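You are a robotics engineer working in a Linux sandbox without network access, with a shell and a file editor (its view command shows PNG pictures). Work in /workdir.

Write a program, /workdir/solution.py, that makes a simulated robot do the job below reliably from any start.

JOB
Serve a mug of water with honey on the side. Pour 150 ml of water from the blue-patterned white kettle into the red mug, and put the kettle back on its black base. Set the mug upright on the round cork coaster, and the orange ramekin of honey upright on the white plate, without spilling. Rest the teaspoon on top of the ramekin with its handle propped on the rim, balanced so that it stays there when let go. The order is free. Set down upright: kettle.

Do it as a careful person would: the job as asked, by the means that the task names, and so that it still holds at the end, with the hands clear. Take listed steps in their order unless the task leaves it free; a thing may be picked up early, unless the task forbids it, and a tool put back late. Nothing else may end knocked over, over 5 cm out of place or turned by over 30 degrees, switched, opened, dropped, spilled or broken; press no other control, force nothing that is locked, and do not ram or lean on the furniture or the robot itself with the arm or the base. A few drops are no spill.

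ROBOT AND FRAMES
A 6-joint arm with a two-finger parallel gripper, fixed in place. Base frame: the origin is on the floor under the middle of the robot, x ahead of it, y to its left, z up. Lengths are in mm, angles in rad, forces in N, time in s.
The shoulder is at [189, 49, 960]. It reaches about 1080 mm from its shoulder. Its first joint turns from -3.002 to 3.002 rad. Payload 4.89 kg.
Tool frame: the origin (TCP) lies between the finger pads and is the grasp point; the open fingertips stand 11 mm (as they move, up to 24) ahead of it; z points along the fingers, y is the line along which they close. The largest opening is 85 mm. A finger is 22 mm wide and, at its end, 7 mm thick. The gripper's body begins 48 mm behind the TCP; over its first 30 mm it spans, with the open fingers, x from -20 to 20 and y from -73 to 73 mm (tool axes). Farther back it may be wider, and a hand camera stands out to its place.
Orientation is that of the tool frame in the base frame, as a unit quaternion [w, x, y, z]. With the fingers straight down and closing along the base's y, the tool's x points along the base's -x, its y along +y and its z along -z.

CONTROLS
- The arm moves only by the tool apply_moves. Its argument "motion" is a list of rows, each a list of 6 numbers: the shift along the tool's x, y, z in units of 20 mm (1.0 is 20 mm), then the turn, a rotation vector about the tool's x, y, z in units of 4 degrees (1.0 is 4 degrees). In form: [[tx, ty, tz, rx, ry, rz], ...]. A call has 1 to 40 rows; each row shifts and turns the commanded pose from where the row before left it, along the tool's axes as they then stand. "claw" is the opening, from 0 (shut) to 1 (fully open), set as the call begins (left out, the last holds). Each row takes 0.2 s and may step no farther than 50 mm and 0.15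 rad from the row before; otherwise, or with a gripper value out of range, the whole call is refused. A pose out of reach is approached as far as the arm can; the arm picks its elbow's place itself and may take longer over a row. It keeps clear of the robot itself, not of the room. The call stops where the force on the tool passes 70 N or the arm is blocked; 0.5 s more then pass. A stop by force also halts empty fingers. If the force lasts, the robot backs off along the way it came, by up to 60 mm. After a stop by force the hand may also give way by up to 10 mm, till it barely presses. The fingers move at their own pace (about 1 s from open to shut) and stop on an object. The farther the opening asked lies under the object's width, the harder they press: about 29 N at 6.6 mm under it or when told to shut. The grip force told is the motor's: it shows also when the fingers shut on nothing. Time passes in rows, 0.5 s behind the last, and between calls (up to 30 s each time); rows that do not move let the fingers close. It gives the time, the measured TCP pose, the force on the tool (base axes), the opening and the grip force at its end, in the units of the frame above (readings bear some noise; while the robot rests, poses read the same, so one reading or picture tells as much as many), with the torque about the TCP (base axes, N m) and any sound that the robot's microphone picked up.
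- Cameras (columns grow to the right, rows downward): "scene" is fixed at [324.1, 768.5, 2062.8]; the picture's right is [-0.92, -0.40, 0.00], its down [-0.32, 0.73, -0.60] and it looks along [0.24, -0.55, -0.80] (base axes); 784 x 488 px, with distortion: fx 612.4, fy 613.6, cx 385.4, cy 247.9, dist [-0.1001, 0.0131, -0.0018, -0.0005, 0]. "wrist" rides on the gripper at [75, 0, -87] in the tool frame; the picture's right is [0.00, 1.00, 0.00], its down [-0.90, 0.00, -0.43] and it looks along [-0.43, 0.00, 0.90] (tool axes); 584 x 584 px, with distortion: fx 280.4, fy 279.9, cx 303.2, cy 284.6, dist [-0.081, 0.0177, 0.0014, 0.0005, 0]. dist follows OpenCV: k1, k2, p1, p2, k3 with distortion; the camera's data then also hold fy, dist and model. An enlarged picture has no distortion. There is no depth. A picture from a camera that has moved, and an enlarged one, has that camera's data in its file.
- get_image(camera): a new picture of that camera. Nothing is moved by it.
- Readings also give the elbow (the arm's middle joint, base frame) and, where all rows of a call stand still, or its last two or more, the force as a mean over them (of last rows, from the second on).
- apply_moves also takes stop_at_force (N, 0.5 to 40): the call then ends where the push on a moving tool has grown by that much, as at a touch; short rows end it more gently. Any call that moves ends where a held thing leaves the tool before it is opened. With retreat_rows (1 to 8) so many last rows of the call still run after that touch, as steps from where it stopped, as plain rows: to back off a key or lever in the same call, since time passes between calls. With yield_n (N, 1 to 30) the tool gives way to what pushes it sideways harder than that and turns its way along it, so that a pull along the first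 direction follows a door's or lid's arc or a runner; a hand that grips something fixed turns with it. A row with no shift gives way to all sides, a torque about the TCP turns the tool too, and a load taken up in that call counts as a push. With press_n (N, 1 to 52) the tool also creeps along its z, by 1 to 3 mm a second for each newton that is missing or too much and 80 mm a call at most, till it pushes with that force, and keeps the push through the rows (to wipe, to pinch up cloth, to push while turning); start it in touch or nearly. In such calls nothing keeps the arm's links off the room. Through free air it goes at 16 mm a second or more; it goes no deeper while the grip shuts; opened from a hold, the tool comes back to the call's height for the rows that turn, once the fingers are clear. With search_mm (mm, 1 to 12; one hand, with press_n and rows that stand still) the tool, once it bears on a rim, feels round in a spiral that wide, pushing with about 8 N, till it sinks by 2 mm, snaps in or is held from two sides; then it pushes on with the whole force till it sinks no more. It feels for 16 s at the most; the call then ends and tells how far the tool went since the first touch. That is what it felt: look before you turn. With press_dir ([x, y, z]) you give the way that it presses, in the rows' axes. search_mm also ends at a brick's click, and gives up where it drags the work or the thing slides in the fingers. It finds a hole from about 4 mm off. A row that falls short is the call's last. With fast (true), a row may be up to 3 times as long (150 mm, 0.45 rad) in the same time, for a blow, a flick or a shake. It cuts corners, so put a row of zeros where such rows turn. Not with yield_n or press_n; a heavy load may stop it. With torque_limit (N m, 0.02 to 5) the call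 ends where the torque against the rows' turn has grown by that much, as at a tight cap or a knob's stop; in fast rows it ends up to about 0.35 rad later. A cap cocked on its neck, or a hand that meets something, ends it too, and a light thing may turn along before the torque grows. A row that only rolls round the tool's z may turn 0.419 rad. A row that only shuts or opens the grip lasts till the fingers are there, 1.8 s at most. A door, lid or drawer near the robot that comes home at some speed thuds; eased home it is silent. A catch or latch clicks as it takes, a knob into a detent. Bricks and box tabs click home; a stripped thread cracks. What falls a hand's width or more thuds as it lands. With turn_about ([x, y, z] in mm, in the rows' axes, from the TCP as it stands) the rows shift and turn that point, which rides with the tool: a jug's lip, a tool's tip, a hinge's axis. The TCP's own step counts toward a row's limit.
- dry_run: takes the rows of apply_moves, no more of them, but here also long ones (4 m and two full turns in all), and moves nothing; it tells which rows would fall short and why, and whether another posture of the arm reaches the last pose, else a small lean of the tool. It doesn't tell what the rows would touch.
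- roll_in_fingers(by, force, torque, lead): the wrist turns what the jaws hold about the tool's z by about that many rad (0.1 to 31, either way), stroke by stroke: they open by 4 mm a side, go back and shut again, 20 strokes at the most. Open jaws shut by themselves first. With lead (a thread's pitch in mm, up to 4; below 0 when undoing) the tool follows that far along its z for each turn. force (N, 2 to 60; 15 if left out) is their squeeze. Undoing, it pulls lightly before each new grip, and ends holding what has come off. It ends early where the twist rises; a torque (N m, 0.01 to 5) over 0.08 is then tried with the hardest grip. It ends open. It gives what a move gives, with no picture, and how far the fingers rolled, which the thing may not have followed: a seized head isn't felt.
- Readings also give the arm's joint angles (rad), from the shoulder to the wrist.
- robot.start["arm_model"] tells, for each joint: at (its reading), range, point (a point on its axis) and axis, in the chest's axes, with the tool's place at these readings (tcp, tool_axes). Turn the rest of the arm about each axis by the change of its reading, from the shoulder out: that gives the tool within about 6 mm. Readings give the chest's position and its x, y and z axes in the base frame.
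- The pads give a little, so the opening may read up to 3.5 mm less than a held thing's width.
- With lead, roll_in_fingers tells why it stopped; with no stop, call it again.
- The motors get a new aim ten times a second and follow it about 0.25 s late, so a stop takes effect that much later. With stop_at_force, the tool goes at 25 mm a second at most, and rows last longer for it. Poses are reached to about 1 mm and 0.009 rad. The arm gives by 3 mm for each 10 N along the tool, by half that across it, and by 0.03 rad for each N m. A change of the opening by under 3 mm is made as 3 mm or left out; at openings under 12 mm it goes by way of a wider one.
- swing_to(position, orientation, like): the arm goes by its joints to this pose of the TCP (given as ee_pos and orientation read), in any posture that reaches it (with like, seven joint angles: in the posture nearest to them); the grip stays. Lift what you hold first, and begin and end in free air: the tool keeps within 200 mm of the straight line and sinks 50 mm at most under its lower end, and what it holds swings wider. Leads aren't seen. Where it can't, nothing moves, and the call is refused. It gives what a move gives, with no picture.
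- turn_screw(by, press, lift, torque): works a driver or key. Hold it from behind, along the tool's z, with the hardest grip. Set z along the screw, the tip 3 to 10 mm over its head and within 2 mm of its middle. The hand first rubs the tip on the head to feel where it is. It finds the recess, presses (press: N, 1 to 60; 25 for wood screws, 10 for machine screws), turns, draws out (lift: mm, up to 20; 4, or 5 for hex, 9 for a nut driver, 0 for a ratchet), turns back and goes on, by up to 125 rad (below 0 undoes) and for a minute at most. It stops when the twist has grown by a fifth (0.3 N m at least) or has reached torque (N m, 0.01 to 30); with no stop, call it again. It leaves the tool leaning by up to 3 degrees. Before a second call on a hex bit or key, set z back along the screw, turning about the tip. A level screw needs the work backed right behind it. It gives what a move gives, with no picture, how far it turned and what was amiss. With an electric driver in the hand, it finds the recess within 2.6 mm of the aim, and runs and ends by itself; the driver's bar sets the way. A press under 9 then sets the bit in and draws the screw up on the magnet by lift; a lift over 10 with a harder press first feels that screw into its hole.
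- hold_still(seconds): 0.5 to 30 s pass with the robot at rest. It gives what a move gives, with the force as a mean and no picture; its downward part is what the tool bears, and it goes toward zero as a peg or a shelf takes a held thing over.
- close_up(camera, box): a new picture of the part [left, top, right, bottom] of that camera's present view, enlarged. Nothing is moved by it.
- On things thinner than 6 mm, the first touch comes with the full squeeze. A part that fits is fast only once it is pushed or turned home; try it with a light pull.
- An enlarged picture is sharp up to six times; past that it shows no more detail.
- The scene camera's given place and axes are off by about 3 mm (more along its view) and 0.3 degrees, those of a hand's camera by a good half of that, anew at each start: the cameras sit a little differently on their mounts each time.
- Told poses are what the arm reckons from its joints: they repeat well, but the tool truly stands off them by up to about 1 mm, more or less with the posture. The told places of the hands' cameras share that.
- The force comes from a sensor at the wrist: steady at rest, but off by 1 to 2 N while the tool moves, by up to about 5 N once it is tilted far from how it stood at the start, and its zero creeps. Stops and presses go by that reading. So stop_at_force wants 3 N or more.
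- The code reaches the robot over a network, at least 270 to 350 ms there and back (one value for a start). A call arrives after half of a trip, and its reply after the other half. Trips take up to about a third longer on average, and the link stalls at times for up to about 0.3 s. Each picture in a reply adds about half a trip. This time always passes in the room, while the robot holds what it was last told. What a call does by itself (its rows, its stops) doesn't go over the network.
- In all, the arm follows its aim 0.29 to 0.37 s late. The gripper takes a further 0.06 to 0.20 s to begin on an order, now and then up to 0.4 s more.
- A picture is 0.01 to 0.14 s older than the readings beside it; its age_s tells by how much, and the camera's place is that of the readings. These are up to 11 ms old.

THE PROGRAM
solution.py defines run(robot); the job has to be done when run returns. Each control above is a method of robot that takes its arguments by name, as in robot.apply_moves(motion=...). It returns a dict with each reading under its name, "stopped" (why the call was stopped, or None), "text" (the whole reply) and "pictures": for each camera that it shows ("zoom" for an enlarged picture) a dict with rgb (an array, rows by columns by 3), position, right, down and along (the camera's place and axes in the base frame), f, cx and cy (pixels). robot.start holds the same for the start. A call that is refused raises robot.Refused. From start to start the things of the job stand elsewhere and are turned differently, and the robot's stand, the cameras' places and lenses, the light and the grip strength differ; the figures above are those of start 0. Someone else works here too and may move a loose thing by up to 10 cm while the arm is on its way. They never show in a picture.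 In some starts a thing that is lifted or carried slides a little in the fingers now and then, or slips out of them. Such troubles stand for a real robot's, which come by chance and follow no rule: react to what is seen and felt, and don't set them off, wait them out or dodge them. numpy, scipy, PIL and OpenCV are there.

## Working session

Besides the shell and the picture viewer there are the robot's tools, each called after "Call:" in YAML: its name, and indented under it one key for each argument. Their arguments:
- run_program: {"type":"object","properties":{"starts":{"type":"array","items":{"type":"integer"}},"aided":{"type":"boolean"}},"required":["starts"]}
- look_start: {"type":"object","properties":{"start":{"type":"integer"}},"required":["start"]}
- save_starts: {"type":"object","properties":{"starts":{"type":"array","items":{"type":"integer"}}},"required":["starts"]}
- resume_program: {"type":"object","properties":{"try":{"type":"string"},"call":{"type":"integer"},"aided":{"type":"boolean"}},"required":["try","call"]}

Start 0 reads:
time: 0.0
ee_pos: [330.5, -339.2, 1244.3]
orientation: [0.0, 0.0, 1.0, 0.0]
force: [0.0, 0.0, 0.0]
ft_torque: [0.0, 0.0, 0.0]
finger_gap: 85.1
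finger_force: 0.0
joint angles: [-1.211, -0.152, 0.0, 1.449, 1.295, 1.571, -1.211]
elbow: [44.0, 63.0, 1380.0]
chest position: [0.0, -0.1, 960.0]
chest axes: [[1.0, 0.0, 0.0], [0.0, 1.0, 0.0], [0.0, 0.0, 1.0]]
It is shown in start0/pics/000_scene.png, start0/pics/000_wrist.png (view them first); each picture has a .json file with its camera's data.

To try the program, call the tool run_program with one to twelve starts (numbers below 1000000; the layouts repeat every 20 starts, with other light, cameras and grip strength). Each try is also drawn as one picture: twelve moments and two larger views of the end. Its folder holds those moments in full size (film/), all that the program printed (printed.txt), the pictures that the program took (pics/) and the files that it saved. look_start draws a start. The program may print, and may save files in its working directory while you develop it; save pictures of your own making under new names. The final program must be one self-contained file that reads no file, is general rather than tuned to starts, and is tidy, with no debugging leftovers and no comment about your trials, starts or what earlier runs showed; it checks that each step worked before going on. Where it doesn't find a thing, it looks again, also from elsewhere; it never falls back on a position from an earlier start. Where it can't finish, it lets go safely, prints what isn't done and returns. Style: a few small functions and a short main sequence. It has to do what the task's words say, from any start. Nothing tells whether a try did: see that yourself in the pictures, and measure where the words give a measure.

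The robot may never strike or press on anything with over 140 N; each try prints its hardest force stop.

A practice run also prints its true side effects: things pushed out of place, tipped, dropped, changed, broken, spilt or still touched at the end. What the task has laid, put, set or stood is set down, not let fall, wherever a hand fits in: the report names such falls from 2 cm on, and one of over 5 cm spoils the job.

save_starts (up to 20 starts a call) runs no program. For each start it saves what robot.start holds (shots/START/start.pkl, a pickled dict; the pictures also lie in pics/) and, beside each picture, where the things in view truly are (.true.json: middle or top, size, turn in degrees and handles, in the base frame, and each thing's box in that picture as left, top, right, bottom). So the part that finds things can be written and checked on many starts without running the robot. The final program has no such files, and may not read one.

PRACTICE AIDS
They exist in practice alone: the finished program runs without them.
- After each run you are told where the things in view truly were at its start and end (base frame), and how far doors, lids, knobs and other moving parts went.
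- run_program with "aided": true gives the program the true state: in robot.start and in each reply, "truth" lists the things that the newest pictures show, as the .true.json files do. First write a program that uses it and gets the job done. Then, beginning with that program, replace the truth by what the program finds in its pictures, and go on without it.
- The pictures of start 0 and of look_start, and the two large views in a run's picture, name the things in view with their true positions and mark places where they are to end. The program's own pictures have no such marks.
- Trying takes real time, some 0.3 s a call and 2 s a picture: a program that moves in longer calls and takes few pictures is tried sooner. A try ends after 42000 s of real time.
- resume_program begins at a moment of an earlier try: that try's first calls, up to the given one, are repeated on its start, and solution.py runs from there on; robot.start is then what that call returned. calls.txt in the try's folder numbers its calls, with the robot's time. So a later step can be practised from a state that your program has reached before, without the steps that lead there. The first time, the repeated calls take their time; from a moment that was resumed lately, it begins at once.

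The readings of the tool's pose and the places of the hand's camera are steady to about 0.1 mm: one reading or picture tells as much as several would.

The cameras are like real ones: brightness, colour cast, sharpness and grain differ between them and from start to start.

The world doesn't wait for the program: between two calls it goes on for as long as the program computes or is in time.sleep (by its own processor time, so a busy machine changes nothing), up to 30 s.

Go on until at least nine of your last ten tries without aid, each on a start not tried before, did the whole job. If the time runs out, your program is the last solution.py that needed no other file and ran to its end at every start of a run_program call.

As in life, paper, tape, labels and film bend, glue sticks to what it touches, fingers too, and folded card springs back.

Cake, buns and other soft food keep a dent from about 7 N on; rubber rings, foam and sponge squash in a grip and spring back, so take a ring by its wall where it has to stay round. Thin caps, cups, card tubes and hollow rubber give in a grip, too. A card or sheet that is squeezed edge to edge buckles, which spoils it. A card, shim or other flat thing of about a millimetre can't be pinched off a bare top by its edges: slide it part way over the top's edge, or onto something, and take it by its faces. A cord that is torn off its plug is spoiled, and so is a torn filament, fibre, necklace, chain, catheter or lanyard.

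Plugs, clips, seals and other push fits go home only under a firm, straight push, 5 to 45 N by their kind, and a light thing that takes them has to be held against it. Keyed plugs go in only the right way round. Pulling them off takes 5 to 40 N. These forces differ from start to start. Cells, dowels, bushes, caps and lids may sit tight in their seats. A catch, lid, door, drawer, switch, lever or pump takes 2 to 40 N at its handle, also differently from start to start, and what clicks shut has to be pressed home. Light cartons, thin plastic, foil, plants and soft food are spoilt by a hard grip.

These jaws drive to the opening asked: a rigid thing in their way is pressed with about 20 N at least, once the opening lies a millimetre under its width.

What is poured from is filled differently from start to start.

```bash
cd /workdir; ls -laR . | head -50; cat start0/pics/*.json; python3 -c "import cv2, scipy, numpy; print(cv2.__version__, scipy.__version__, numpy.__version__)"; nproc; free -g; pip list 2>/dev/null
```

```text
.:
total 16
drwxr-xr-x  4 agent agent 4096 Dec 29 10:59 .
drwxr-xr-x 22 root  root  4096 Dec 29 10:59 ..
drwxr-xr-x  2 agent agent 4096 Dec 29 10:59 pics
drwxr-xr-x  3 agent agent 4096 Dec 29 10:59 start0

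./pics:
total 8
drwxr-xr-x 2 agent agent 4096 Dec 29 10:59 .
drwxr-xr-x 4 agent agent 4096 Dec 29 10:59 ..

./start0:
total 12
drwxr-xr-x 3 agent agent 4096 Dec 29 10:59 .
drwxr-xr-x 4 agent agent 4096 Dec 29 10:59 ..
drwxr-xr-x 2 agent agent 4096 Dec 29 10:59 pics

./start0/pics:
total 940
drwxr-xr-x 2 agent agent   4096 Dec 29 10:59 .
drwxr-xr-x 3 agent agent   4096 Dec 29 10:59 ..
-rw-r--r-- 1 agent agent    277 Jan  1  1970 000_scene.json
-rw-r--r-- 1 agent agent 515190 Jan  1  1970 000_scene.png
-rw-r--r-- 1 agent agent    267 Jan  1  1970 000_wrist.json
-rw-r--r-- 1 agent agent 427705 Jan  1  1970 000_wrist.png
{"position": [324.1, 768.5, 2062.8], "right": [-0.9152, -0.4031, 0.0], "down": [-0.3217, 0.7305, -0.6025], "along": [0.2428, -0.5513, -0.7982], "f": 612.4, "cx": 385.4, "cy": 247.9, "fy": 613.6, "dist": [-0.1001, 0.0131, -0.0018, -0.0005, 0], "model": "radial", "age_s": 0.113}{"position": [255.7, -339.0, 1330.9], "right": [0.0002, 1.0, 0.0007], "down": [0.9028, -0.0005, 0.43], "along": [0.43, 0.0005, -0.9028], "f": 280.4, "cx": 303.2, "cy": 284.6, "fy": 279.9, "dist": [-0.081, 0.0177, 0.0014, 0.0005, 0], "model": "radial", "age_s": 0.123}4.12.0 1.16.1 2.3.5
2
               total        used        free      shared  buff/cache   available
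Mem:               3           0           3           0           0           3
Swap:              0           0           0
```

View /workdir/start0/pics/000_scene.png

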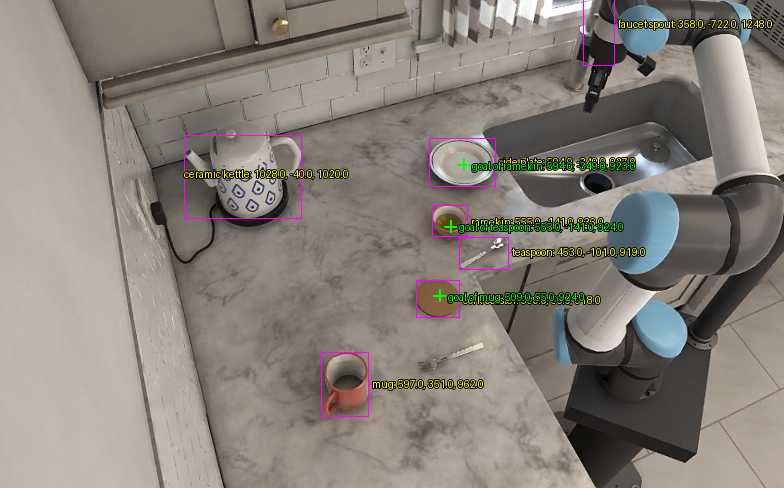

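View /workdir/start0/pics/000_wrist.png

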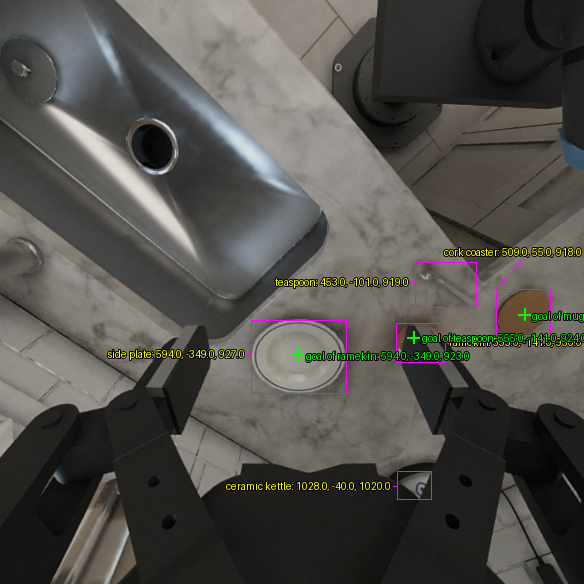

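Call:
save_starts:
  starts: [0,1,2,3,4,5,6,7,8,9,10,11,12,13,14,15,16,17,18,19]

```text
shots/0: start.pkl, pics/000_scene.true.json, pics/000_wrist.true.json
shots/1: start.pkl, pics/000_scene.true.json, pics/000_wrist.true.json
shots/2: start.pkl, pics/000_scene.true.json, pics/000_wrist.true.json
shots/3: start.pkl, pics/000_scene.true.json, pics/000_wrist.true.json
shots/4: start.pkl, pics/000_scene.true.json, pics/000_wrist.true.json
shots/5: start.pkl, pics/000_scene.true.json, pics/000_wrist.true.json
shots/6: start.pkl, pics/000_scene.true.json, pics/000_wrist.true.json
shots/7: start.pkl, pics/000_scene.true.json, pics/000_wrist.true.json
shots/8: start.pkl, pics/000_scene.true.json, pics/000_wrist.true.json
shots/9: start.pkl, pics/000_scene.true.json, pics/000_wrist.true.json
shots/10: start.pkl, pics/000_scene.true.json, pics/000_wrist.true.json
shots/11: start.pkl, pics/000_scene.true.json, pics/000_wrist.true.json
shots/12: start.pkl, pics/000_scene.true.json, pics/000_wrist.true.json
shots/13: start.pkl, pics/000_scene.true.json, pics/000_wrist.true.json
shots/14: start.pkl, pics/000_scene.true.json, pics/000_wrist.true.json
shots/15: start.pkl, pics/000_scene.true.json, pics/000_wrist.true.json
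shots/16: start.pkl, pics/000_scene.true.json, pics/000_wrist.true.json
shots/17: start.pkl, pics/000_scene.true.json, pics/000_wrist.true.json
shots/18: start.pkl, pics/000_scene.true.json, pics/000_wrist.true.json
shots/19: start.pkl, pics/000_scene.true.json, pics/000_wrist.true.json
```

```bash
cd /workdir; ls -R shots/0; cat shots/0/pics/*.true.json; python3 -c "
import pickle
s=pickle.load(open('shots/0/start.pkl','rb'))
for k,v in s.items():
    if k!='pictures': print(k,':',v)
for k,v in s['pictures'].items():
    print(k,{a:(b if a!='rgb' else b.shape) for a,b in v.items()})
"
```

```text
shots/0:
pics
start.pkl

shots/0/pics:
000_scene.json
000_scene.png
000_scene.true.json
000_wrist.json
000_wrist.png
000_wrist.true.json
{"time_s": 0.0, "things": [{"name": "ceramic kettle", "centre": [1028.0, -40.0, 1020.0], "size": [261.0, 154.0, 178.0], "yaw": -143.0, "tilt": 0, "foot_top_z": [931.0, 1109.0], "handles": [[934.0, -111.0, 1046.0]], "box": [184, 135, 301, 218]}, {"name": "mug", "centre": [597.0, 351.0, 962.0], "size": [119.0, 80.0, 93.0], "yaw": 81.0, "tilt": 0, "foot_top_z": [915.0, 1008.0], "handles": [[606.0, 402.0, 968.0]], "box": [321, 352, 368, 416]}, {"name": "cork coaster", "centre": [509.0, 55.0, 918.0], "size": [96.0, 96.0, 6.0], "yaw": 27.0, "tilt": 0, "foot_top_z": [915.0, 921.0], "box": [416, 280, 459, 317]}, {"name": "ramekin", "centre": [555.0, -141.0, 936.0], "size": [84.0, 80.0, 41.0], "yaw": -142.0, "tilt": 0, "foot_top_z": [915.0, 956.0], "box": [432, 205, 467, 236]}, {"name": "side plate", "centre": [594.0, -349.0, 927.0], "size": [170.0, 170.0, 24.0], "yaw": 59.0, "tilt": 0, "foot_top_z": [915.0, 939.0], "box": [429, 138, 495, 186]}, {"name": "teaspoon", "centre": [453.0, -101.0, 919.0], "size": [27.0, 140.0, 8.0], "yaw": 147.0, "tilt": 0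, "foot_top_z": [915.0, 923.0], "box": [459, 237, 508, 269]}, {"name": "faucet spout", "centre": [358.0, -722.0, 1248.0], "handles": [[324.0, -652.0, 1190.0]], "moves": "turns", "axis": [0.0, 0.0, 1.0], "pivot": [397.0, -805.0, 0.0], "now": 0.0, "shut_open": [-35.0, 70.0], "box": [583, -13, 614, 65]}]}{"time_s": 0.0, "things": [{"name": "ceramic kettle", "centre": [1028.0, -40.0, 1020.0], "size": [261.0, 154.0, 178.0], "yaw": -143.0, "tilt": 0, "foot_top_z": [931.0, 1109.0], "handles": [[934.0, -111.0, 1046.0]], "box": [397, 471, 431, 499]}, {"name": "mug", "centre": [597.0, 351.0, 962.0], "size": [119.0, 80.0, 93.0], "yaw": 81.0, "tilt": 0, "foot_top_z": [915.0, 1008.0], "handles": [[606.0, 402.0, 968.0]]}, {"name": "cork coaster", "centre": [509.0, 55.0, 918.0], "size": [96.0, 96.0, 6.0], "yaw": 27.0, "tilt": 0, "foot_top_z": [915.0, 921.0], "box": [496, 289, 550, 335]}, {"name": "ramekin", "centre": [555.0, -141.0, 936.0], "size": [84.0, 80.0, 41.0], "yaw": -142.0, "tilt": 0, "foot_top_z": [915.0, 956.0], "box": [396, 323, 445, 362]}, {"name": "side plate", "centre": [594.0, -349.0, 927.0], "size": [170.0, 170.0, 24.0], "yaw": 59.0, "tilt": 0, "foot_top_z": [915.0, 939.0], "box": [251, 320, 346, 393]}, {"name": "teaspoon", "centre": [453.0, -101.0, 919.0], "size": [27.0, 140.0, 8.0], "yaw": 147.0, "tilt": 0, "foot_top_z": [915.0, 923.0], "box": [415, 262, 476, 307]}, {"name": "faucet spout", "centre": [358.0, -722.0, 1248.0], "handles": [[324.0, -652.0, 1190.0]], "moves": "turns", "axis": [0.0, 0.0, 1.0], "pivot": [397.0, -805.0, 0.0], "now": 0.0, "shut_open": [-35.0, 70.0]}]}stopped : None
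text : time: 0.0
ee_pos: [330.5, -339.2, 1244.3]
orientation: [0.0, 0.0, 1.0, 0.0]
force: [0.0, 0.0, 0.0]
ft_torque: [0.0, 0.0, 0.0]
finger_gap: 85.1
finger_force: 0.0
joint angles: [-1.211, -0.152, 0.0, 1.449, 1.295, 1.571, -1.211]
elbow: [44.0, 63.0, 1380.0]
chest position: [0.0, -0.1, 960.0]
chest axes: [[1.0, 0.0, 0.0], [0.0, 1.0, 0.0], [0.0, 0.0, 1.0]]
time : 0.0
ee_pos : [330.5, -339.2, 1244.3]
orientation : [0.0, 0.0, 1.0, 0.0]
force : [0.0, 0.0, 0.0]
ft_torque : [0.0, 0.0, 0.0]
finger_gap : 85.1
finger_force : 0.0
joint angles : [-1.211, -0.152, 0.0, 1.449, 1.295, 1.571, -1.211]
elbow : [44.0, 63.0, 1380.0]
chest position : [0.0, -0.1, 960.0]
chest axes : [[1.0, 0.0, 0.0], [0.0, 1.0, 0.0], [0.0, 0.0, 1.0]]
arm_model : {'at': [-1.21126, -0.15202, 0.0, 1.44827, 1.29538, 1.5708, -1.21056], 'range': [[-2.96706, 2.96706], [-1.65806, 1.95477], [0.0, 0.0], [0.03491, 2.86234], [-1.15192, 4.76475], [-2.96706, 2.96706], [-3.05433, 3.05433]], 'point': [[60.0, 0.0, 0.0], [189.2, 48.5, 0.0], [189.2, 48.5, 0.0], [43.9, 62.7, 420.1], [176.6, -290.5, 526.4], [295.5, -245.8, 526.4], [330.7, -339.4, 426.3]], 'axis': [[0.0, 0.0, 1.0], [0.9361, 0.3518, 0.0], [0.0, 0.0, 0.0], [0.9361, 0.3518, 0.0], [-0.9361, -0.3518, 0.0], [-0.3518, 0.9361, 0.0008], [-0.0004, 0.0007, -1.0]], 'slides': [False, False, False, False, False, False, False], 'tcp': [330.6, -339.3, 284.3], 'tool_axes': [[-1.0, 0.0008, 0.0004], [0.0008, 1.0, 0.0007], [-0.0004, 0.0007, -1.0]]}
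scene {'position': array([ 324.1,  768.5, 2062.8]), 'right': array([-0.9152, -0.4031,  0.    ]), 'down': array([-0.3217,  0.7305, -0.6025]), 'along': array([ 0.2428, -0.5513, -0.7982]), 'f': 612.4, 'cx': 385.4, 'cy': 247.9, 'fy': 613.6, 'dist': array([-0.1001,  0.0131, -0.0018, -0.0005,  0.    ]), 'model': 'radial', 'age_s': 0.113, 'rgb': (488, 784, 3)}
wrist {'position': array([ 255.7, -339. , 1330.9]), 'right': array([2.e-04, 1.e+00, 7.e-04]), 'down': array([ 9.028e-01, -5.000e-04,  4.300e-01]), 'along': array([ 4.300e-01,  5.000e-04, -9.028e-01]), 'f': 280.4, 'cx': 303.2, 'cy': 284.6, 'fy': 279.9, 'dist': array([-0.081 ,  0.0177,  0.0014,  0.0005,  0.    ]), 'model': 'radial', 'age_s': 0.123, 'rgb': (584, 584, 3)}
```

```bash
cd /workdir; mkdir -p tmp; python3 -c "
import cv2, numpy as np
for g in range(4):
    ims=[cv2.imread(f'shots/{i}/pics/000_scene.png') for i in range(g*6,min(20,g*6+6))]
    while len(ims)<6: ims.append(ims[0]*0)
    rows=[np.hstack(ims[i:i+2]) for i in range(0,6,2)]
    cv2.imwrite(f'tmp/m{g}.png',np.vstack(rows))
"
```

```text
(no output)
```

View /workdir/tmp/m0.png

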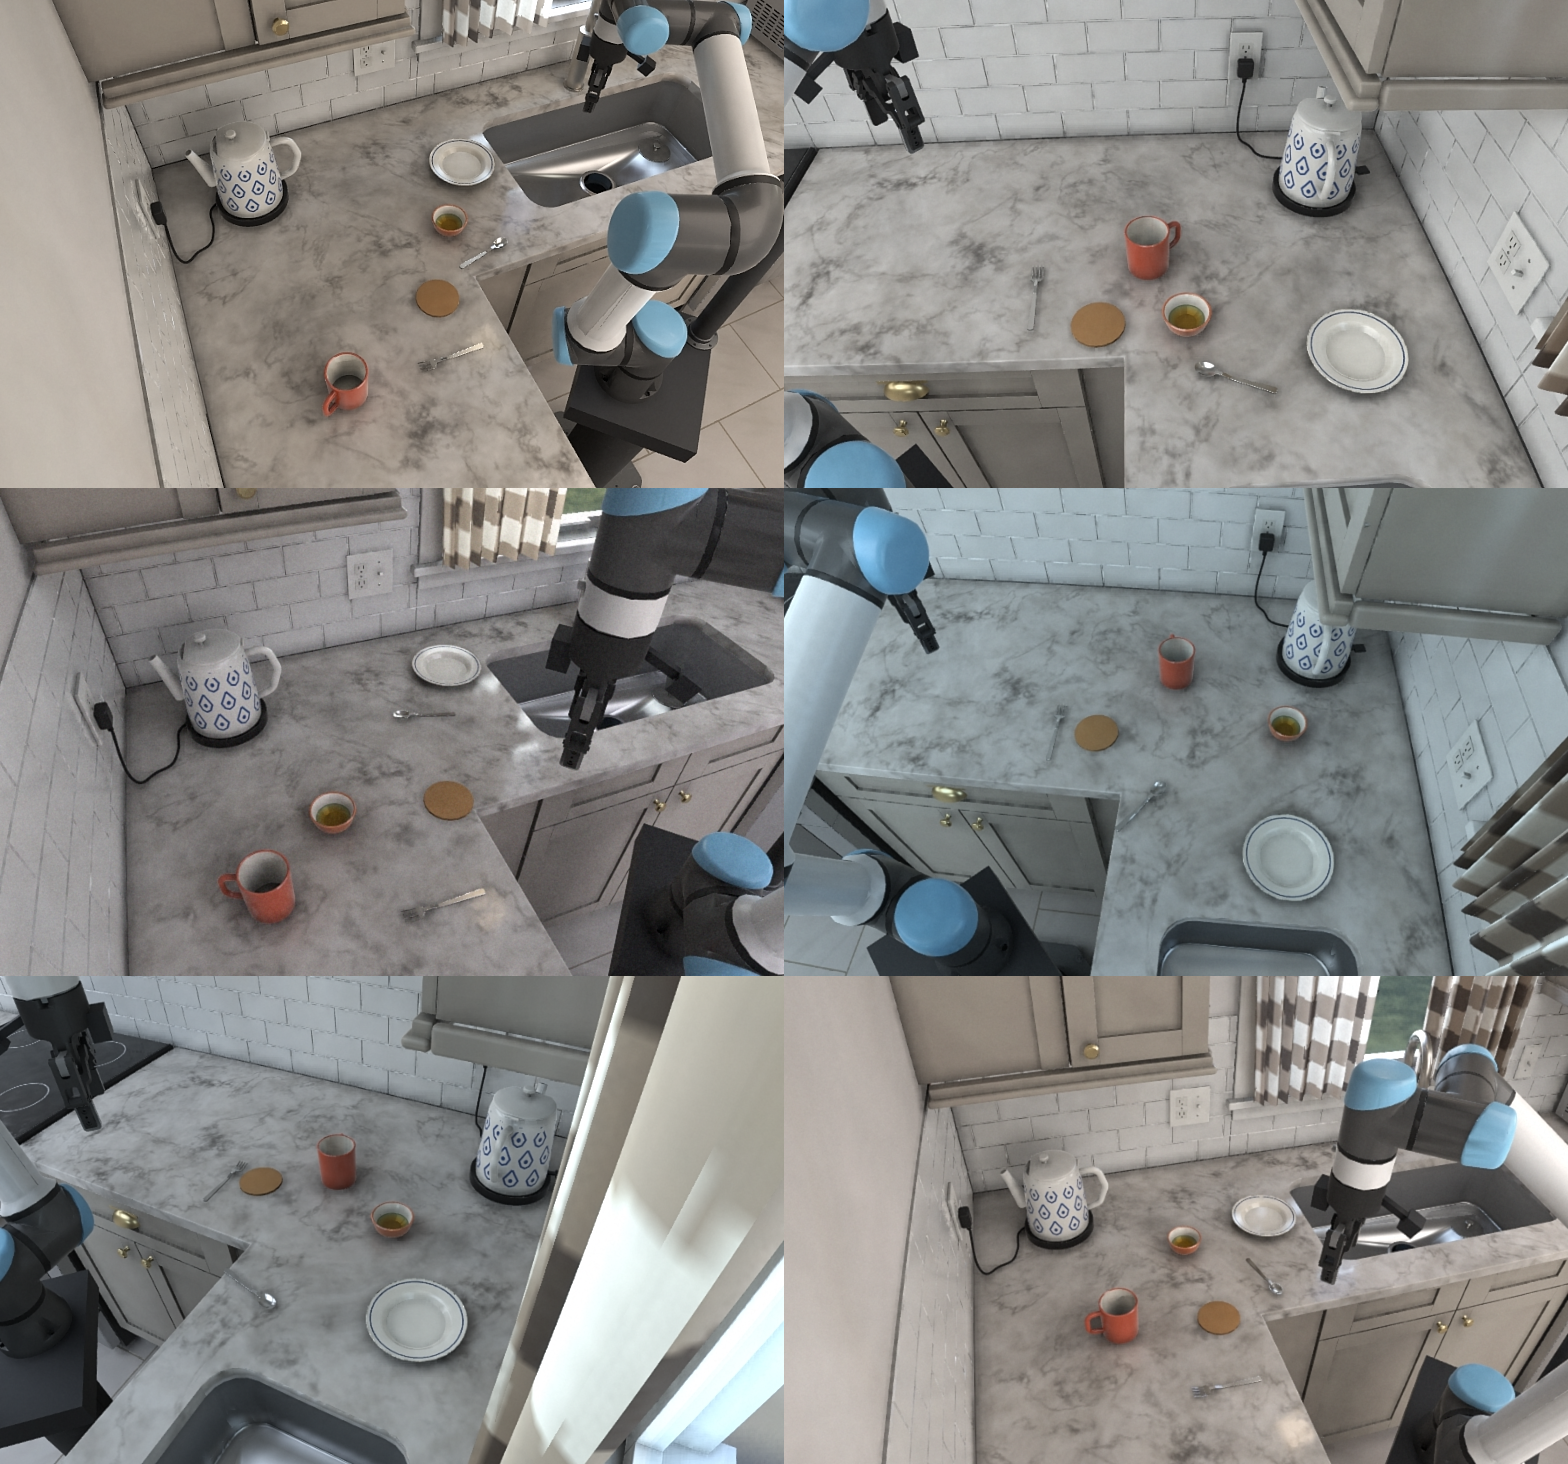

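View /workdir/tmp/m1.png

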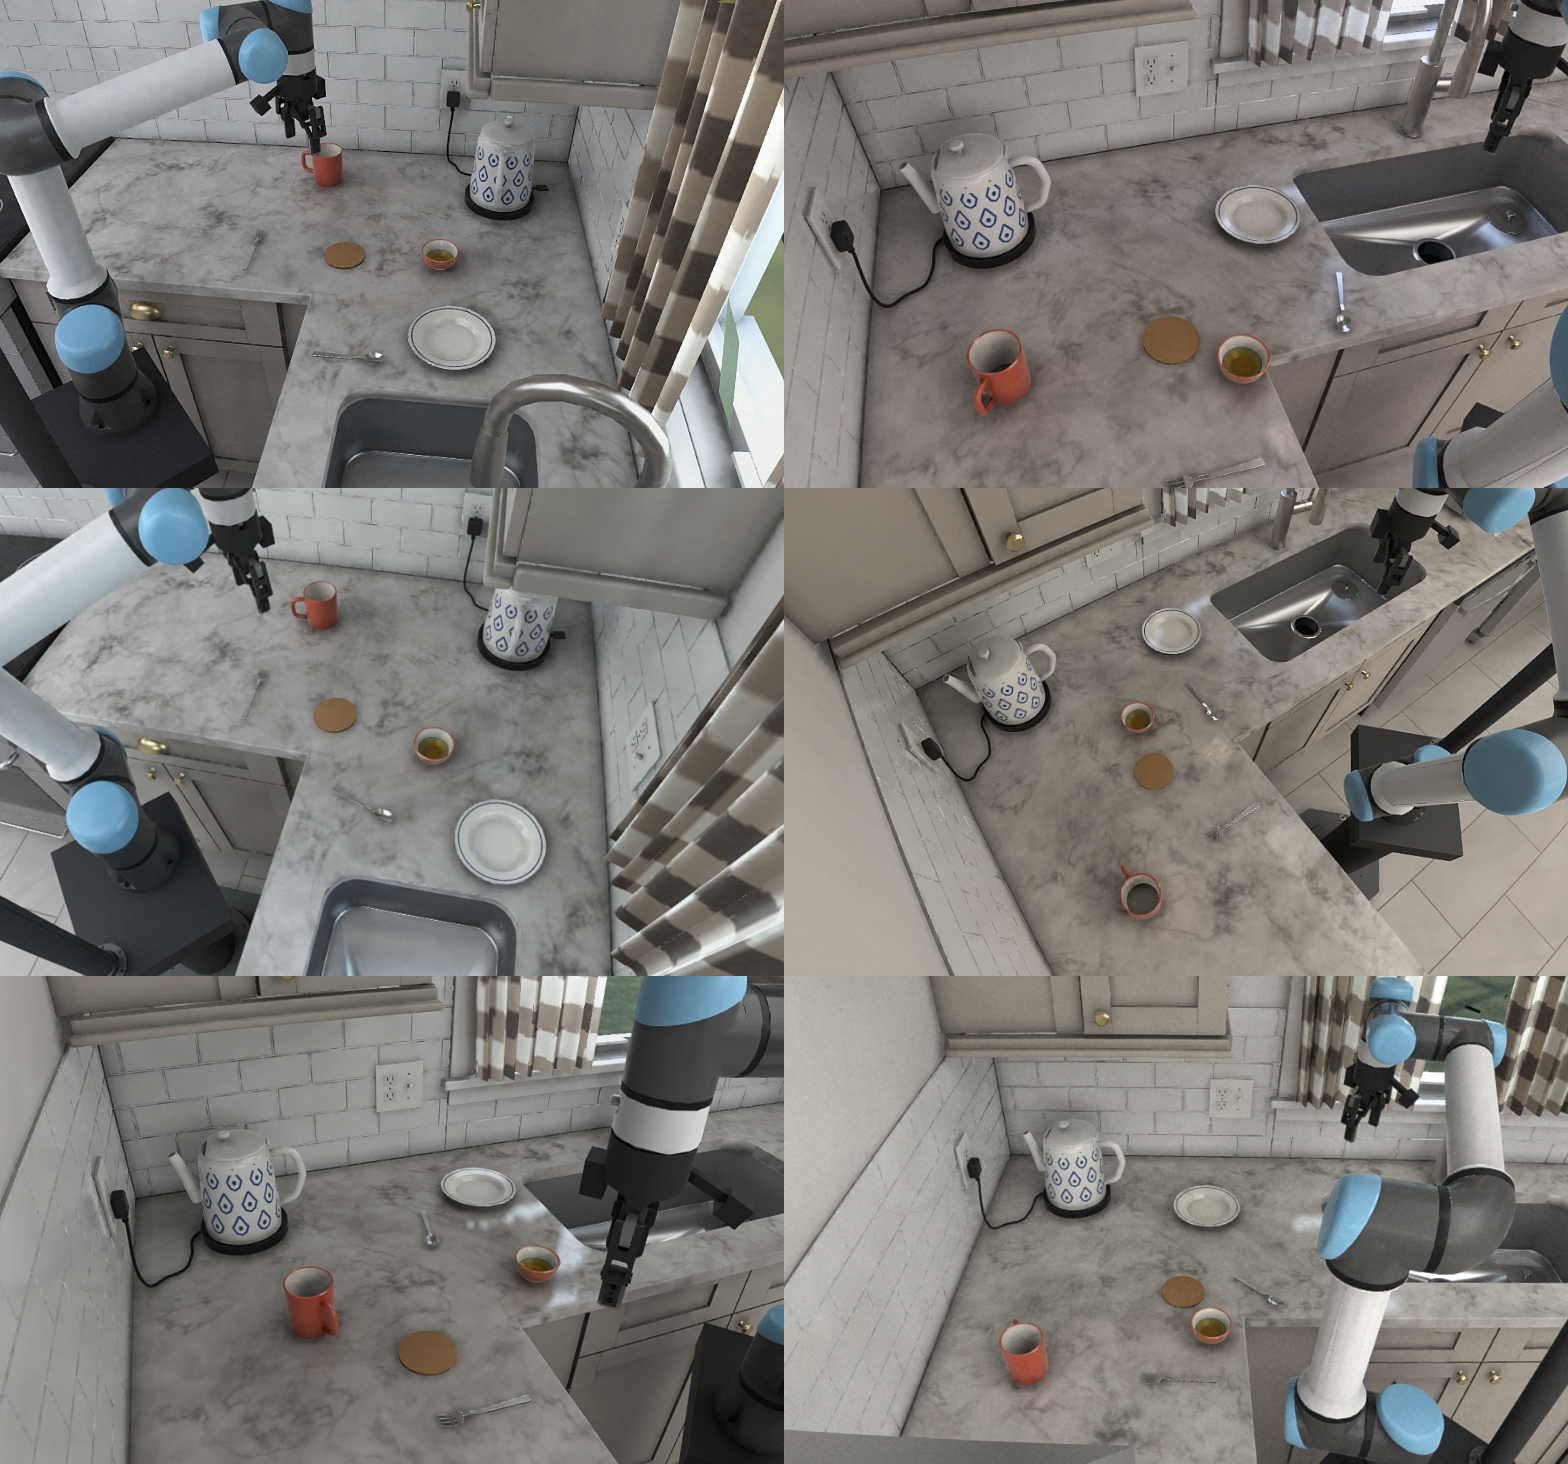

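View /workdir/tmp/m2.png

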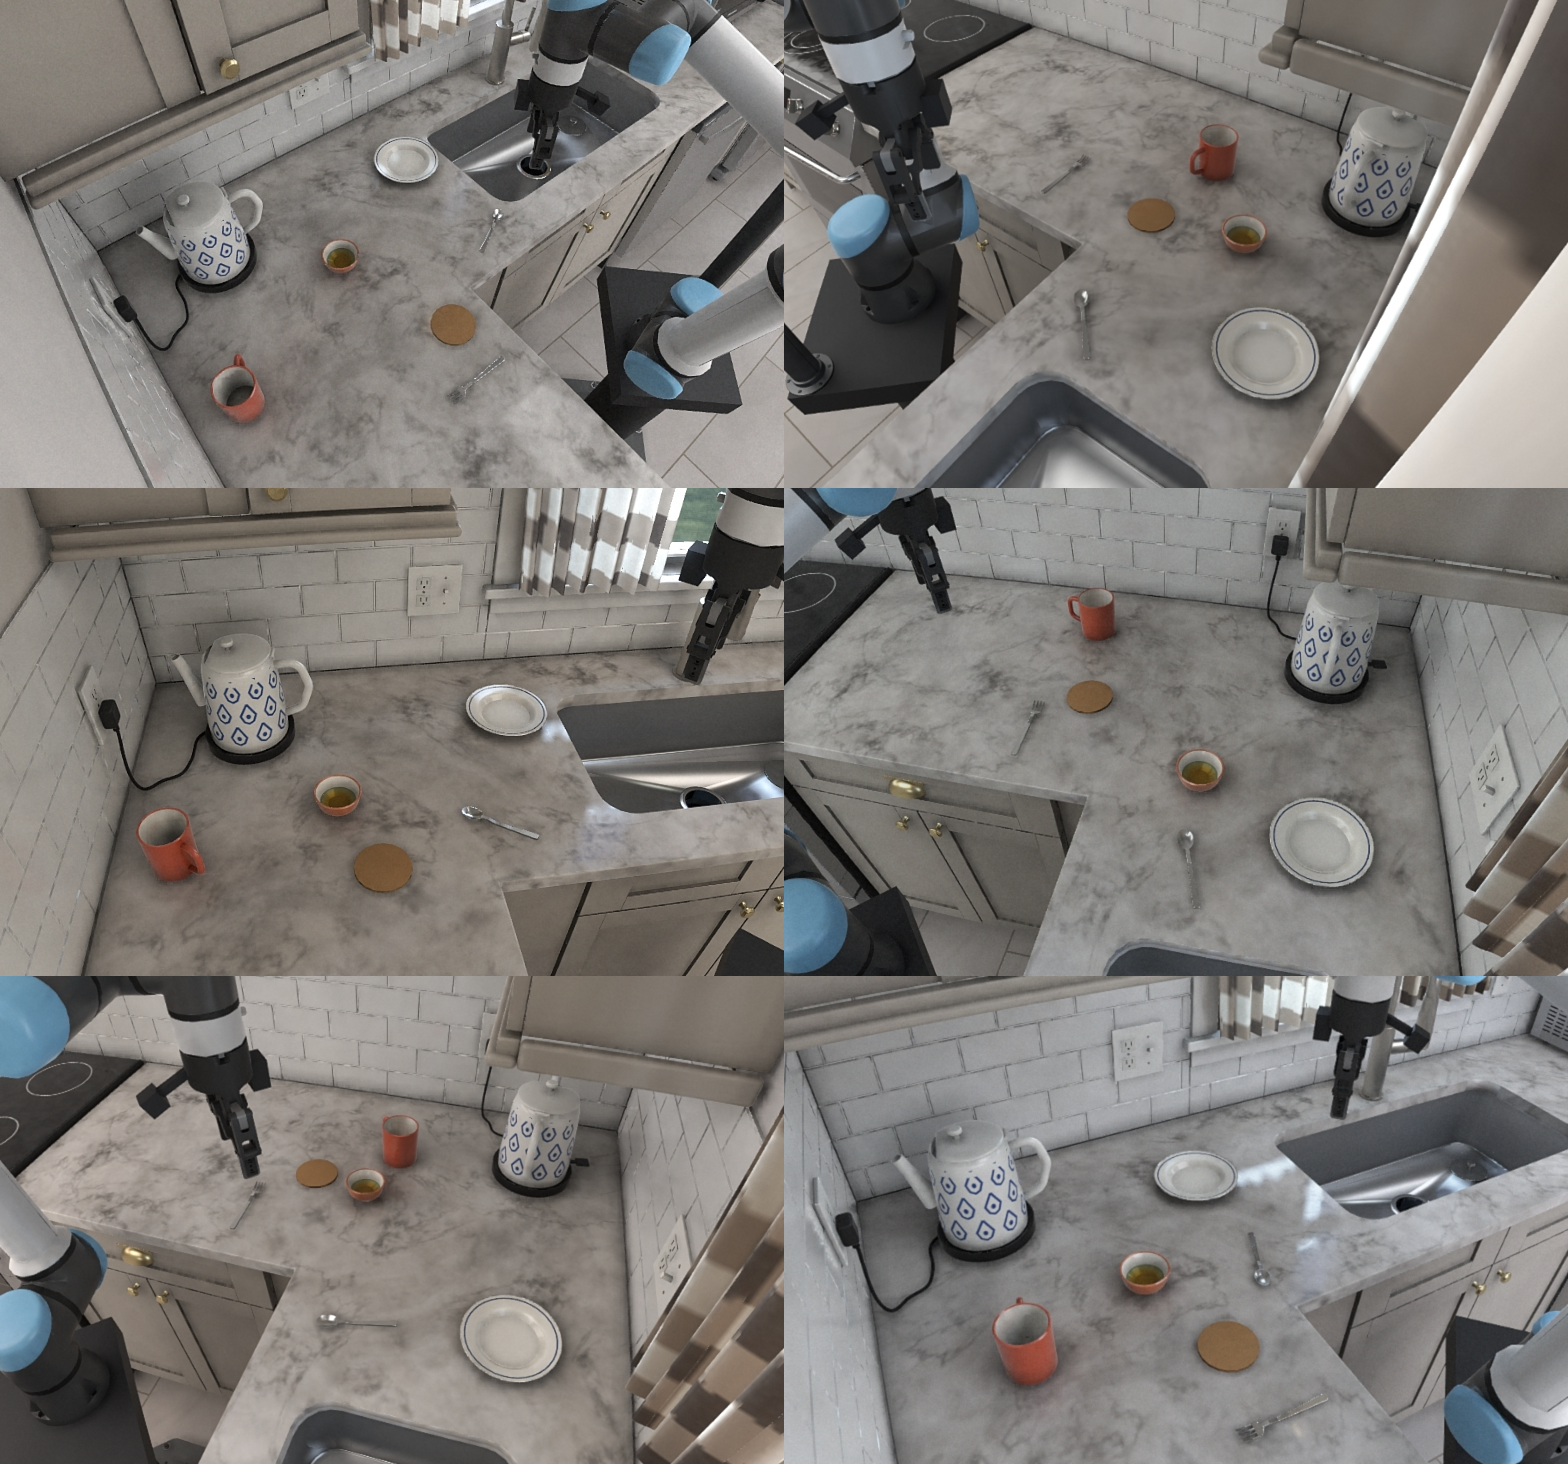

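```bash
cd /workdir; python3 -c "
import json,pickle
for i in range(20):
    t=json.load(open(f'shots/{i}/pics/000_scene.true.json'))['things']
    s=pickle.load(open(f'shots/{i}/start.pkl','rb'))
    print(i,s['ee_pos'],s['orientation'],s['chest position'],s['pictures']['scene']['position'],s['joint angles'][0])
    for x in t:
        if 'size' in x: print('   ',x['name'][:8],[int(v) for v in x['centre']],[int(v) for v in x['size']],int(x['yaw']),x.get('handles',''))
"
```

```text
0 [330.5, -339.2, 1244.3] [0.0, 0.0, 1.0, 0.0] [0.0, -0.1, 960.0] [ 324.1  768.5 2062.8] -1.211
    ceramic  [1028, -40, 1020] [261, 154, 178] -143 [[934.0, -111.0, 1046.0]]
    mug [597, 351, 962] [119, 80, 93] 81 [[606.0, 402.0, 968.0]]
    cork coa [509, 55, 918] [96, 96, 6] 27 
    ramekin [555, -141, 936] [84, 80, 41] -142 
    side pla [594, -349, 927] [170, 170, 24] 59 
    teaspoon [453, -101, 919] [27, 140, 8] 147 
1 [348.6, 171.1, 1336.4] [0.0, 0.0, 1.0, 0.001] [-0.1, -0.0, 960.2] [ 121.  -511.  1761.5] 0.124
    ceramic  [1064, -75, 1020] [261, 154, 178] -143 [[969.0, -146.0, 1046.0]]
    mug [684, 39, 962] [119, 80, 93] -11 [[736.0, 29.0, 968.0]]
    cork coa [504, 11, 918] [96, 96, 6] -83 
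    ramekin [608, -105, 936] [84, 80, 41] 168 
    side pla [751, -360, 927] [170, 170, 24] -81 
    teaspoon [578, -237, 919] [27, 140, 8] 23 
    cake for [467, 142, 919] [24, 145, 8] -45 
2 [351.6, 165.2, 1303.4] [0.001, -0.001, 1.0, 0.0] [-0.0, -0.0, 960.0] [ 352.4  668.1 1718.8] 0.105
    ceramic  [1064, -4, 1020] [261, 154, 178] -143 [[969.0, -75.0, 1046.0]]
    mug [739, 342, 962] [119, 80, 93] 26 [[787.0, 365.0, 968.0]]
    cork coa [542, 3, 918] [96, 96, 6] 44 
    ramekin [713, 144, 936] [84, 80, 41] -50 
    side pla [698, -387, 927] [170, 170, 24] 38 
    teaspoon [680, -206, 919] [27, 140, 8] -61 
    cake for [467, 212, 919] [24, 145, 8] -45 
3 [276.2, 272.2, 1298.1] [0.001, 0.0, 1.0, 0.0] [0.1, 0.1, 959.9] [ 207.7 -412.7 1832.1] 0.503
    ceramic  [1028, 31, 1020] [261, 154, 178] -143 [[934.0, -40.0, 1046.0]]
    mug [748, 219, 962] [119, 80, 93] 59 [[775.0, 264.0, 968.0]]
    cork coa [501, 190, 918] [96, 96, 6] -30 
    ramekin [822, -69, 936] [84, 80, 41] -131 
    side pla [609, -276, 927] [170, 170, 24] 149 
    teaspoon [467, -14, 919] [27, 140, 8] -81 
    cake for [431, 248, 919] [24, 145, 8] -45 
4 [371.0, -114.3, 1308.0] [0.0, 0.0, 1.0, 0.0] [0.0, -0.1, 960.0] [ 525.9 -785.  1642.9] -0.768
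    ceramic  [1099, -39, 1020] [261, 154, 178] -143 [[1005.0, -110.0, 1046.0]]
    mug [754, 113, 962] [119, 80, 93] 64 [[777.0, 160.0, 968.0]]
    cork coa [579, 148, 918] [96, 96, 6] -46 
    ramekin [800, -96, 936] [84, 80, 41] 78 
    side pla [757, -323, 927] [170, 170, 24] -17 
    teaspoon [503, -149, 919] [27, 140, 8] -150 
5 [347.7, 171.9, 1347.7] [0.0, 0.001, 1.0, 0.0] [-0.0, 0.1, 959.9] [ 228.4  849.3 1962.1] 0.127
    ceramic  [1099, -39, 1020] [261, 154, 178] -143 [[1005.0, -110.0, 1046.0]]
    mug [780, 183, 962] [119, 80, 93] 54 [[812.0, 226.0, 968.0]]
    cork coa [602, 26, 918] [96, 96, 6] -145 
    ramekin [783, -131, 936] [84, 80, 41] -86 
    side pla [659, -335, 927] [170, 170, 24] 56 
    teaspoon [571, -143, 919] [27, 140, 8] 60 
6 [559.2, 29.6, 1219.2] [0.0, 0.0, 1.0, -0.001] [0.0, -0.1, 959.8] [  14.9 -927.3 1801.9] -0.211
    ceramic  [1064, -75, 1020] [261, 154, 178] -143 [[969.0, -146.0, 1046.0]]
    mug [769, 303, 962] [119, 80, 93] 124 [[739.0, 346.0, 968.0]]
    cork coa [622, -8, 918] [96, 96, 6] -134 
    ramekin [774, -165, 936] [84, 80, 41] 145 
    side pla [628, -359, 927] [170, 170, 24] 60 
    teaspoon [448, -266, 919] [27, 140, 8] -136 
    cake for [467, 142, 919] [24, 145, 8] -45 
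7 [324.8, -329.8, 1261.2] [0.0, 0.0, 1.0, 0.0] [0.0, 0.0, 959.9] [ 389.6  513.8 1747.8] -1.216
    ceramic  [1099, -40, 1020] [261, 154, 178] -143 [[1005.0, -111.0, 1046.0]]
    mug [854, 227, 962] [119, 80, 93] 104 [[841.0, 278.0, 968.0]]
    cork coa [673, 6, 918] [96, 96, 6] -171 
    ramekin [547, -1, 936] [84, 80, 41] 128 
    side pla [667, -334, 927] [170, 170, 24] 52 
    teaspoon [449, -214, 919] [27, 140, 8] 22 
8 [463.3, 100.1, 1243.1] [0.0, 0.0, 1.0, 0.0] [0.1, 0.0, 959.9] [ 261.4 -608.6 1804. ] -0.086
    ceramic  [1028, -39, 1020] [261, 154, 178] -143 [[934.0, -110.0, 1046.0]]
    mug [671, 312, 962] [119, 80, 93] 156 [[623.0, 334.0, 968.0]]
    cork coa [554, 20, 918] [96, 96, 6] -28 
    ramekin [672, -182, 936] [84, 80, 41] 54 
    side pla [652, -414, 927] [170, 170, 24] -107 
    teaspoon [484, -200, 919] [27, 140, 8] -155 
    cake for [431, 177, 919] [24, 145, 8] -45 
9 [317.4, -223.3, 1327.2] [0.0, 0.0, 1.0, 0.0] [0.1, 0.1, 959.9] [ 595.3  496.5 1897.8] -1.119
    ceramic  [1099, -39, 1020] [261, 154, 178] -143 [[1005.0, -110.0, 1046.0]]
    mug [685, 375, 962] [119, 80, 93] -44 [[723.0, 338.0, 968.0]]
    cork coa [710, 89, 918] [96, 96, 6] 6 
    ramekin [776, -33, 936] [84, 80, 41] -15 
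    side pla [746, -340, 927] [170, 170, 24] -122 
    teaspoon [627, -129, 919] [27, 140, 8] 45 
10 [340.1, 330.2, 1255.2] [0.0, 0.0, 1.0, 0.0] [-0.3, 0.1, 960.0] [ 327.5  863.6 1635.3] 0.553
    ceramic  [1064, 67, 1020] [261, 154, 178] -143 [[969.0, -4.0, 1046.0]]
    mug [775, 251, 962] [119, 80, 93] 156 [[727.0, 273.0, 968.0]]
    cork coa [590, 216, 918] [96, 96, 6] 43 
    ramekin [492, -58, 936] [84, 80, 41] 92 
    side pla [692, -290, 927] [170, 170, 24] 83 
    teaspoon [734, -106, 919] [27, 140, 8] 33 
    cake for [467, 283, 919] [24, 145, 8] -45 
11 [439.1, -349.0, 1254.3] [0.0, -0.001, 1.0, 0.001] [0.0, -0.0, 960.0] [ -70.9  686.  1889.4] -1.009
    ceramic  [1028, -39, 1020] [261, 154, 178] -143 [[934.0, -110.0, 1046.0]]
    mug [669, 368, 962] [119, 80, 93] -20 [[718.0, 350.0, 968.0]]
    cork coa [594, 7, 918] [96, 96, 6] -102 
    ramekin [467, 53, 936] [84, 80, 41] -47 
    side pla [758, -240, 927] [170, 170, 24] -98 
    teaspoon [480, -114, 919] [27, 140, 8] 91 
12 [459.7, -116.8, 1273.5] [0.0, 0.0, 1.0, 0.0] [0.2, -0.1, 960.0] [ 635.4  582.7 1892.4] -0.613
    ceramic  [1099, -39, 1020] [261, 154, 178] -143 [[1005.0, -110.0, 1046.0]]
    mug [953, 268, 962] [119, 80, 93] -76 [[966.0, 217.0, 968.0]]
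    cork coa [557, 62, 918] [96, 96, 6] -111 
    ramekin [819, -62, 936] [84, 80, 41] -12 
    side pla [705, -398, 927] [170, 170, 24] -90 
    teaspoon [479, -201, 919] [27, 140, 8] 162 
13 [296.2, -251.2, 1267.5] [0.002, 0.0, 1.0, -0.001] [-0.0, 0.0, 960.0] [ 486.1 -756.8 1660.9] -1.218
    ceramic  [1028, -39, 1020] [261, 154, 178] -143 [[934.0, -110.0, 1046.0]]
    mug [742, 124, 962] [119, 80, 93] -152 [[695.0, 100.0, 968.0]]
    cork coa [595, 16, 918] [96, 96, 6] 21 
    ramekin [754, -93, 936] [84, 80, 41] -75 
    side pla [721, -339, 927] [170, 170, 24] 141 
    teaspoon [441, -223, 919] [27, 140, 8] 0 
14 [379.4, -83.4, 1347.4] [0.001, 0.0, 1.0, -0.001] [-0.2, 0.0, 959.9] [ 312.2  600.2 1731. ] -0.674
    ceramic  [1099, 31, 1020] [261, 154, 178] -143 [[1005.0, -40.0, 1046.0]]
    mug [944, 334, 962] [119, 80, 93] -175 [[892.0, 330.0, 968.0]]
    cork coa [689, 130, 918] [96, 96, 6] -160 
    ramekin [835, 73, 936] [84, 80, 41] 6 
    side pla [728, -334, 927] [170, 170, 24] -122 
    teaspoon [586, -67, 919] [27, 140, 8] -77 
15 [414.9, 229.4, 1272.3] [0.0, -0.001, 1.0, 0.002] [-0.0, 0.0, 959.9] [ 315.2 -525.9 1707.8] 0.25
    ceramic  [1099, 31, 1020] [261, 154, 178] -143 [[1005.0, -40.0, 1046.0]]
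    mug [762, 460, 962] [119, 80, 93] 123 [[733.0, 504.0, 968.0]]
    cork coa [647, 257, 918] [96, 96, 6] 145 
    ramekin [708, -46, 936] [84, 80, 41] 64 
    side pla [793, -267, 927] [170, 170, 24] 146 
    teaspoon [593, -181, 919] [27, 140, 8] -26 
    cake for [502, 248, 919] [24, 145, 8] -45 
16 [462.3, -106.6, 1270.3] [0.0, 0.0, 1.0, 0.0] [-0.1, -0.0, 959.9] [ 359.1 -669.7 1685.1] -0.588
    ceramic  [1099, -39, 1020] [261, 154, 178] -143 [[1005.0, -110.0, 1046.0]]
    mug [867, 172, 962] [119, 80, 93] 90 [[867.0, 224.0, 968.0]]
    cork coa [675, 197, 918] [96, 96, 6] -39 
    ramekin [739, 81, 936] [84, 80, 41] -18 
    side pla [776, -363, 927] [170, 170, 24] -39 
    teaspoon [570, -202, 919] [27, 140, 8] 60 
17 [449.5, -151.7, 1239.9] [0.0, -0.001, 1.0, -0.001] [-0.0, 0.0, 960.1] [ 427.9  665.4 1663.8] -0.696
    ceramic  [1028, -40, 1020] [261, 154, 178] -143 [[934.0, -111.0, 1046.0]]
    mug [817, 195, 962] [119, 80, 93] -55 [[847.0, 152.0, 968.0]]
    cork coa [537, 82, 918] [96, 96, 6] -112 
    ramekin [704, 1, 936] [84, 80, 41] 25 
    side pla [709, -305, 927] [170, 170, 24] 67 
    teaspoon [539, -122, 919] [27, 140, 8] 23 
18 [518.9, 211.6, 1241.6] [0.0, 0.0, 1.0, 0.0] [0.0, 0.2, 960.2] [ 366.3 -523.1 1806.4] 0.164
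    ceramic  [1064, -75, 1020] [261, 154, 178] -143 [[969.0, -146.0, 1046.0]]
    mug [887, 260, 962] [119, 80, 93] 176 [[835.0, 263.0, 968.0]]
    cork coa [528, 52, 918] [96, 96, 6] -56 
    ramekin [613, -249, 936] [84, 80, 41] -147 
    side pla [738, -346, 927] [170, 170, 24] -37 
    teaspoon [473, -339, 919] [27, 140, 8] 68 
    cake for [467, 142, 919] [24, 145, 8] -45 
19 [382.6, -200.3, 1321.3] [-0.001, 0.001, 1.0, 0.001] [-0.0, 0.1, 960.1] [ 318.1  560.2 1715.3] -0.916
    ceramic  [1099, 31, 1020] [261, 154, 178] -143 [[1005.0, -40.0, 1046.0]]
    mug [908, 285, 962] [119, 80, 93] 134 [[872.0, 322.0, 968.0]]
    cork coa [566, 76, 918] [96, 96, 6] -144 
    ramekin [847, 132, 936] [84, 80, 41] -160 
    side pla [706, -58, 927] [170, 170, 24] -105 
    teaspoon [464, -117, 919] [27, 140, 8] 72 
```

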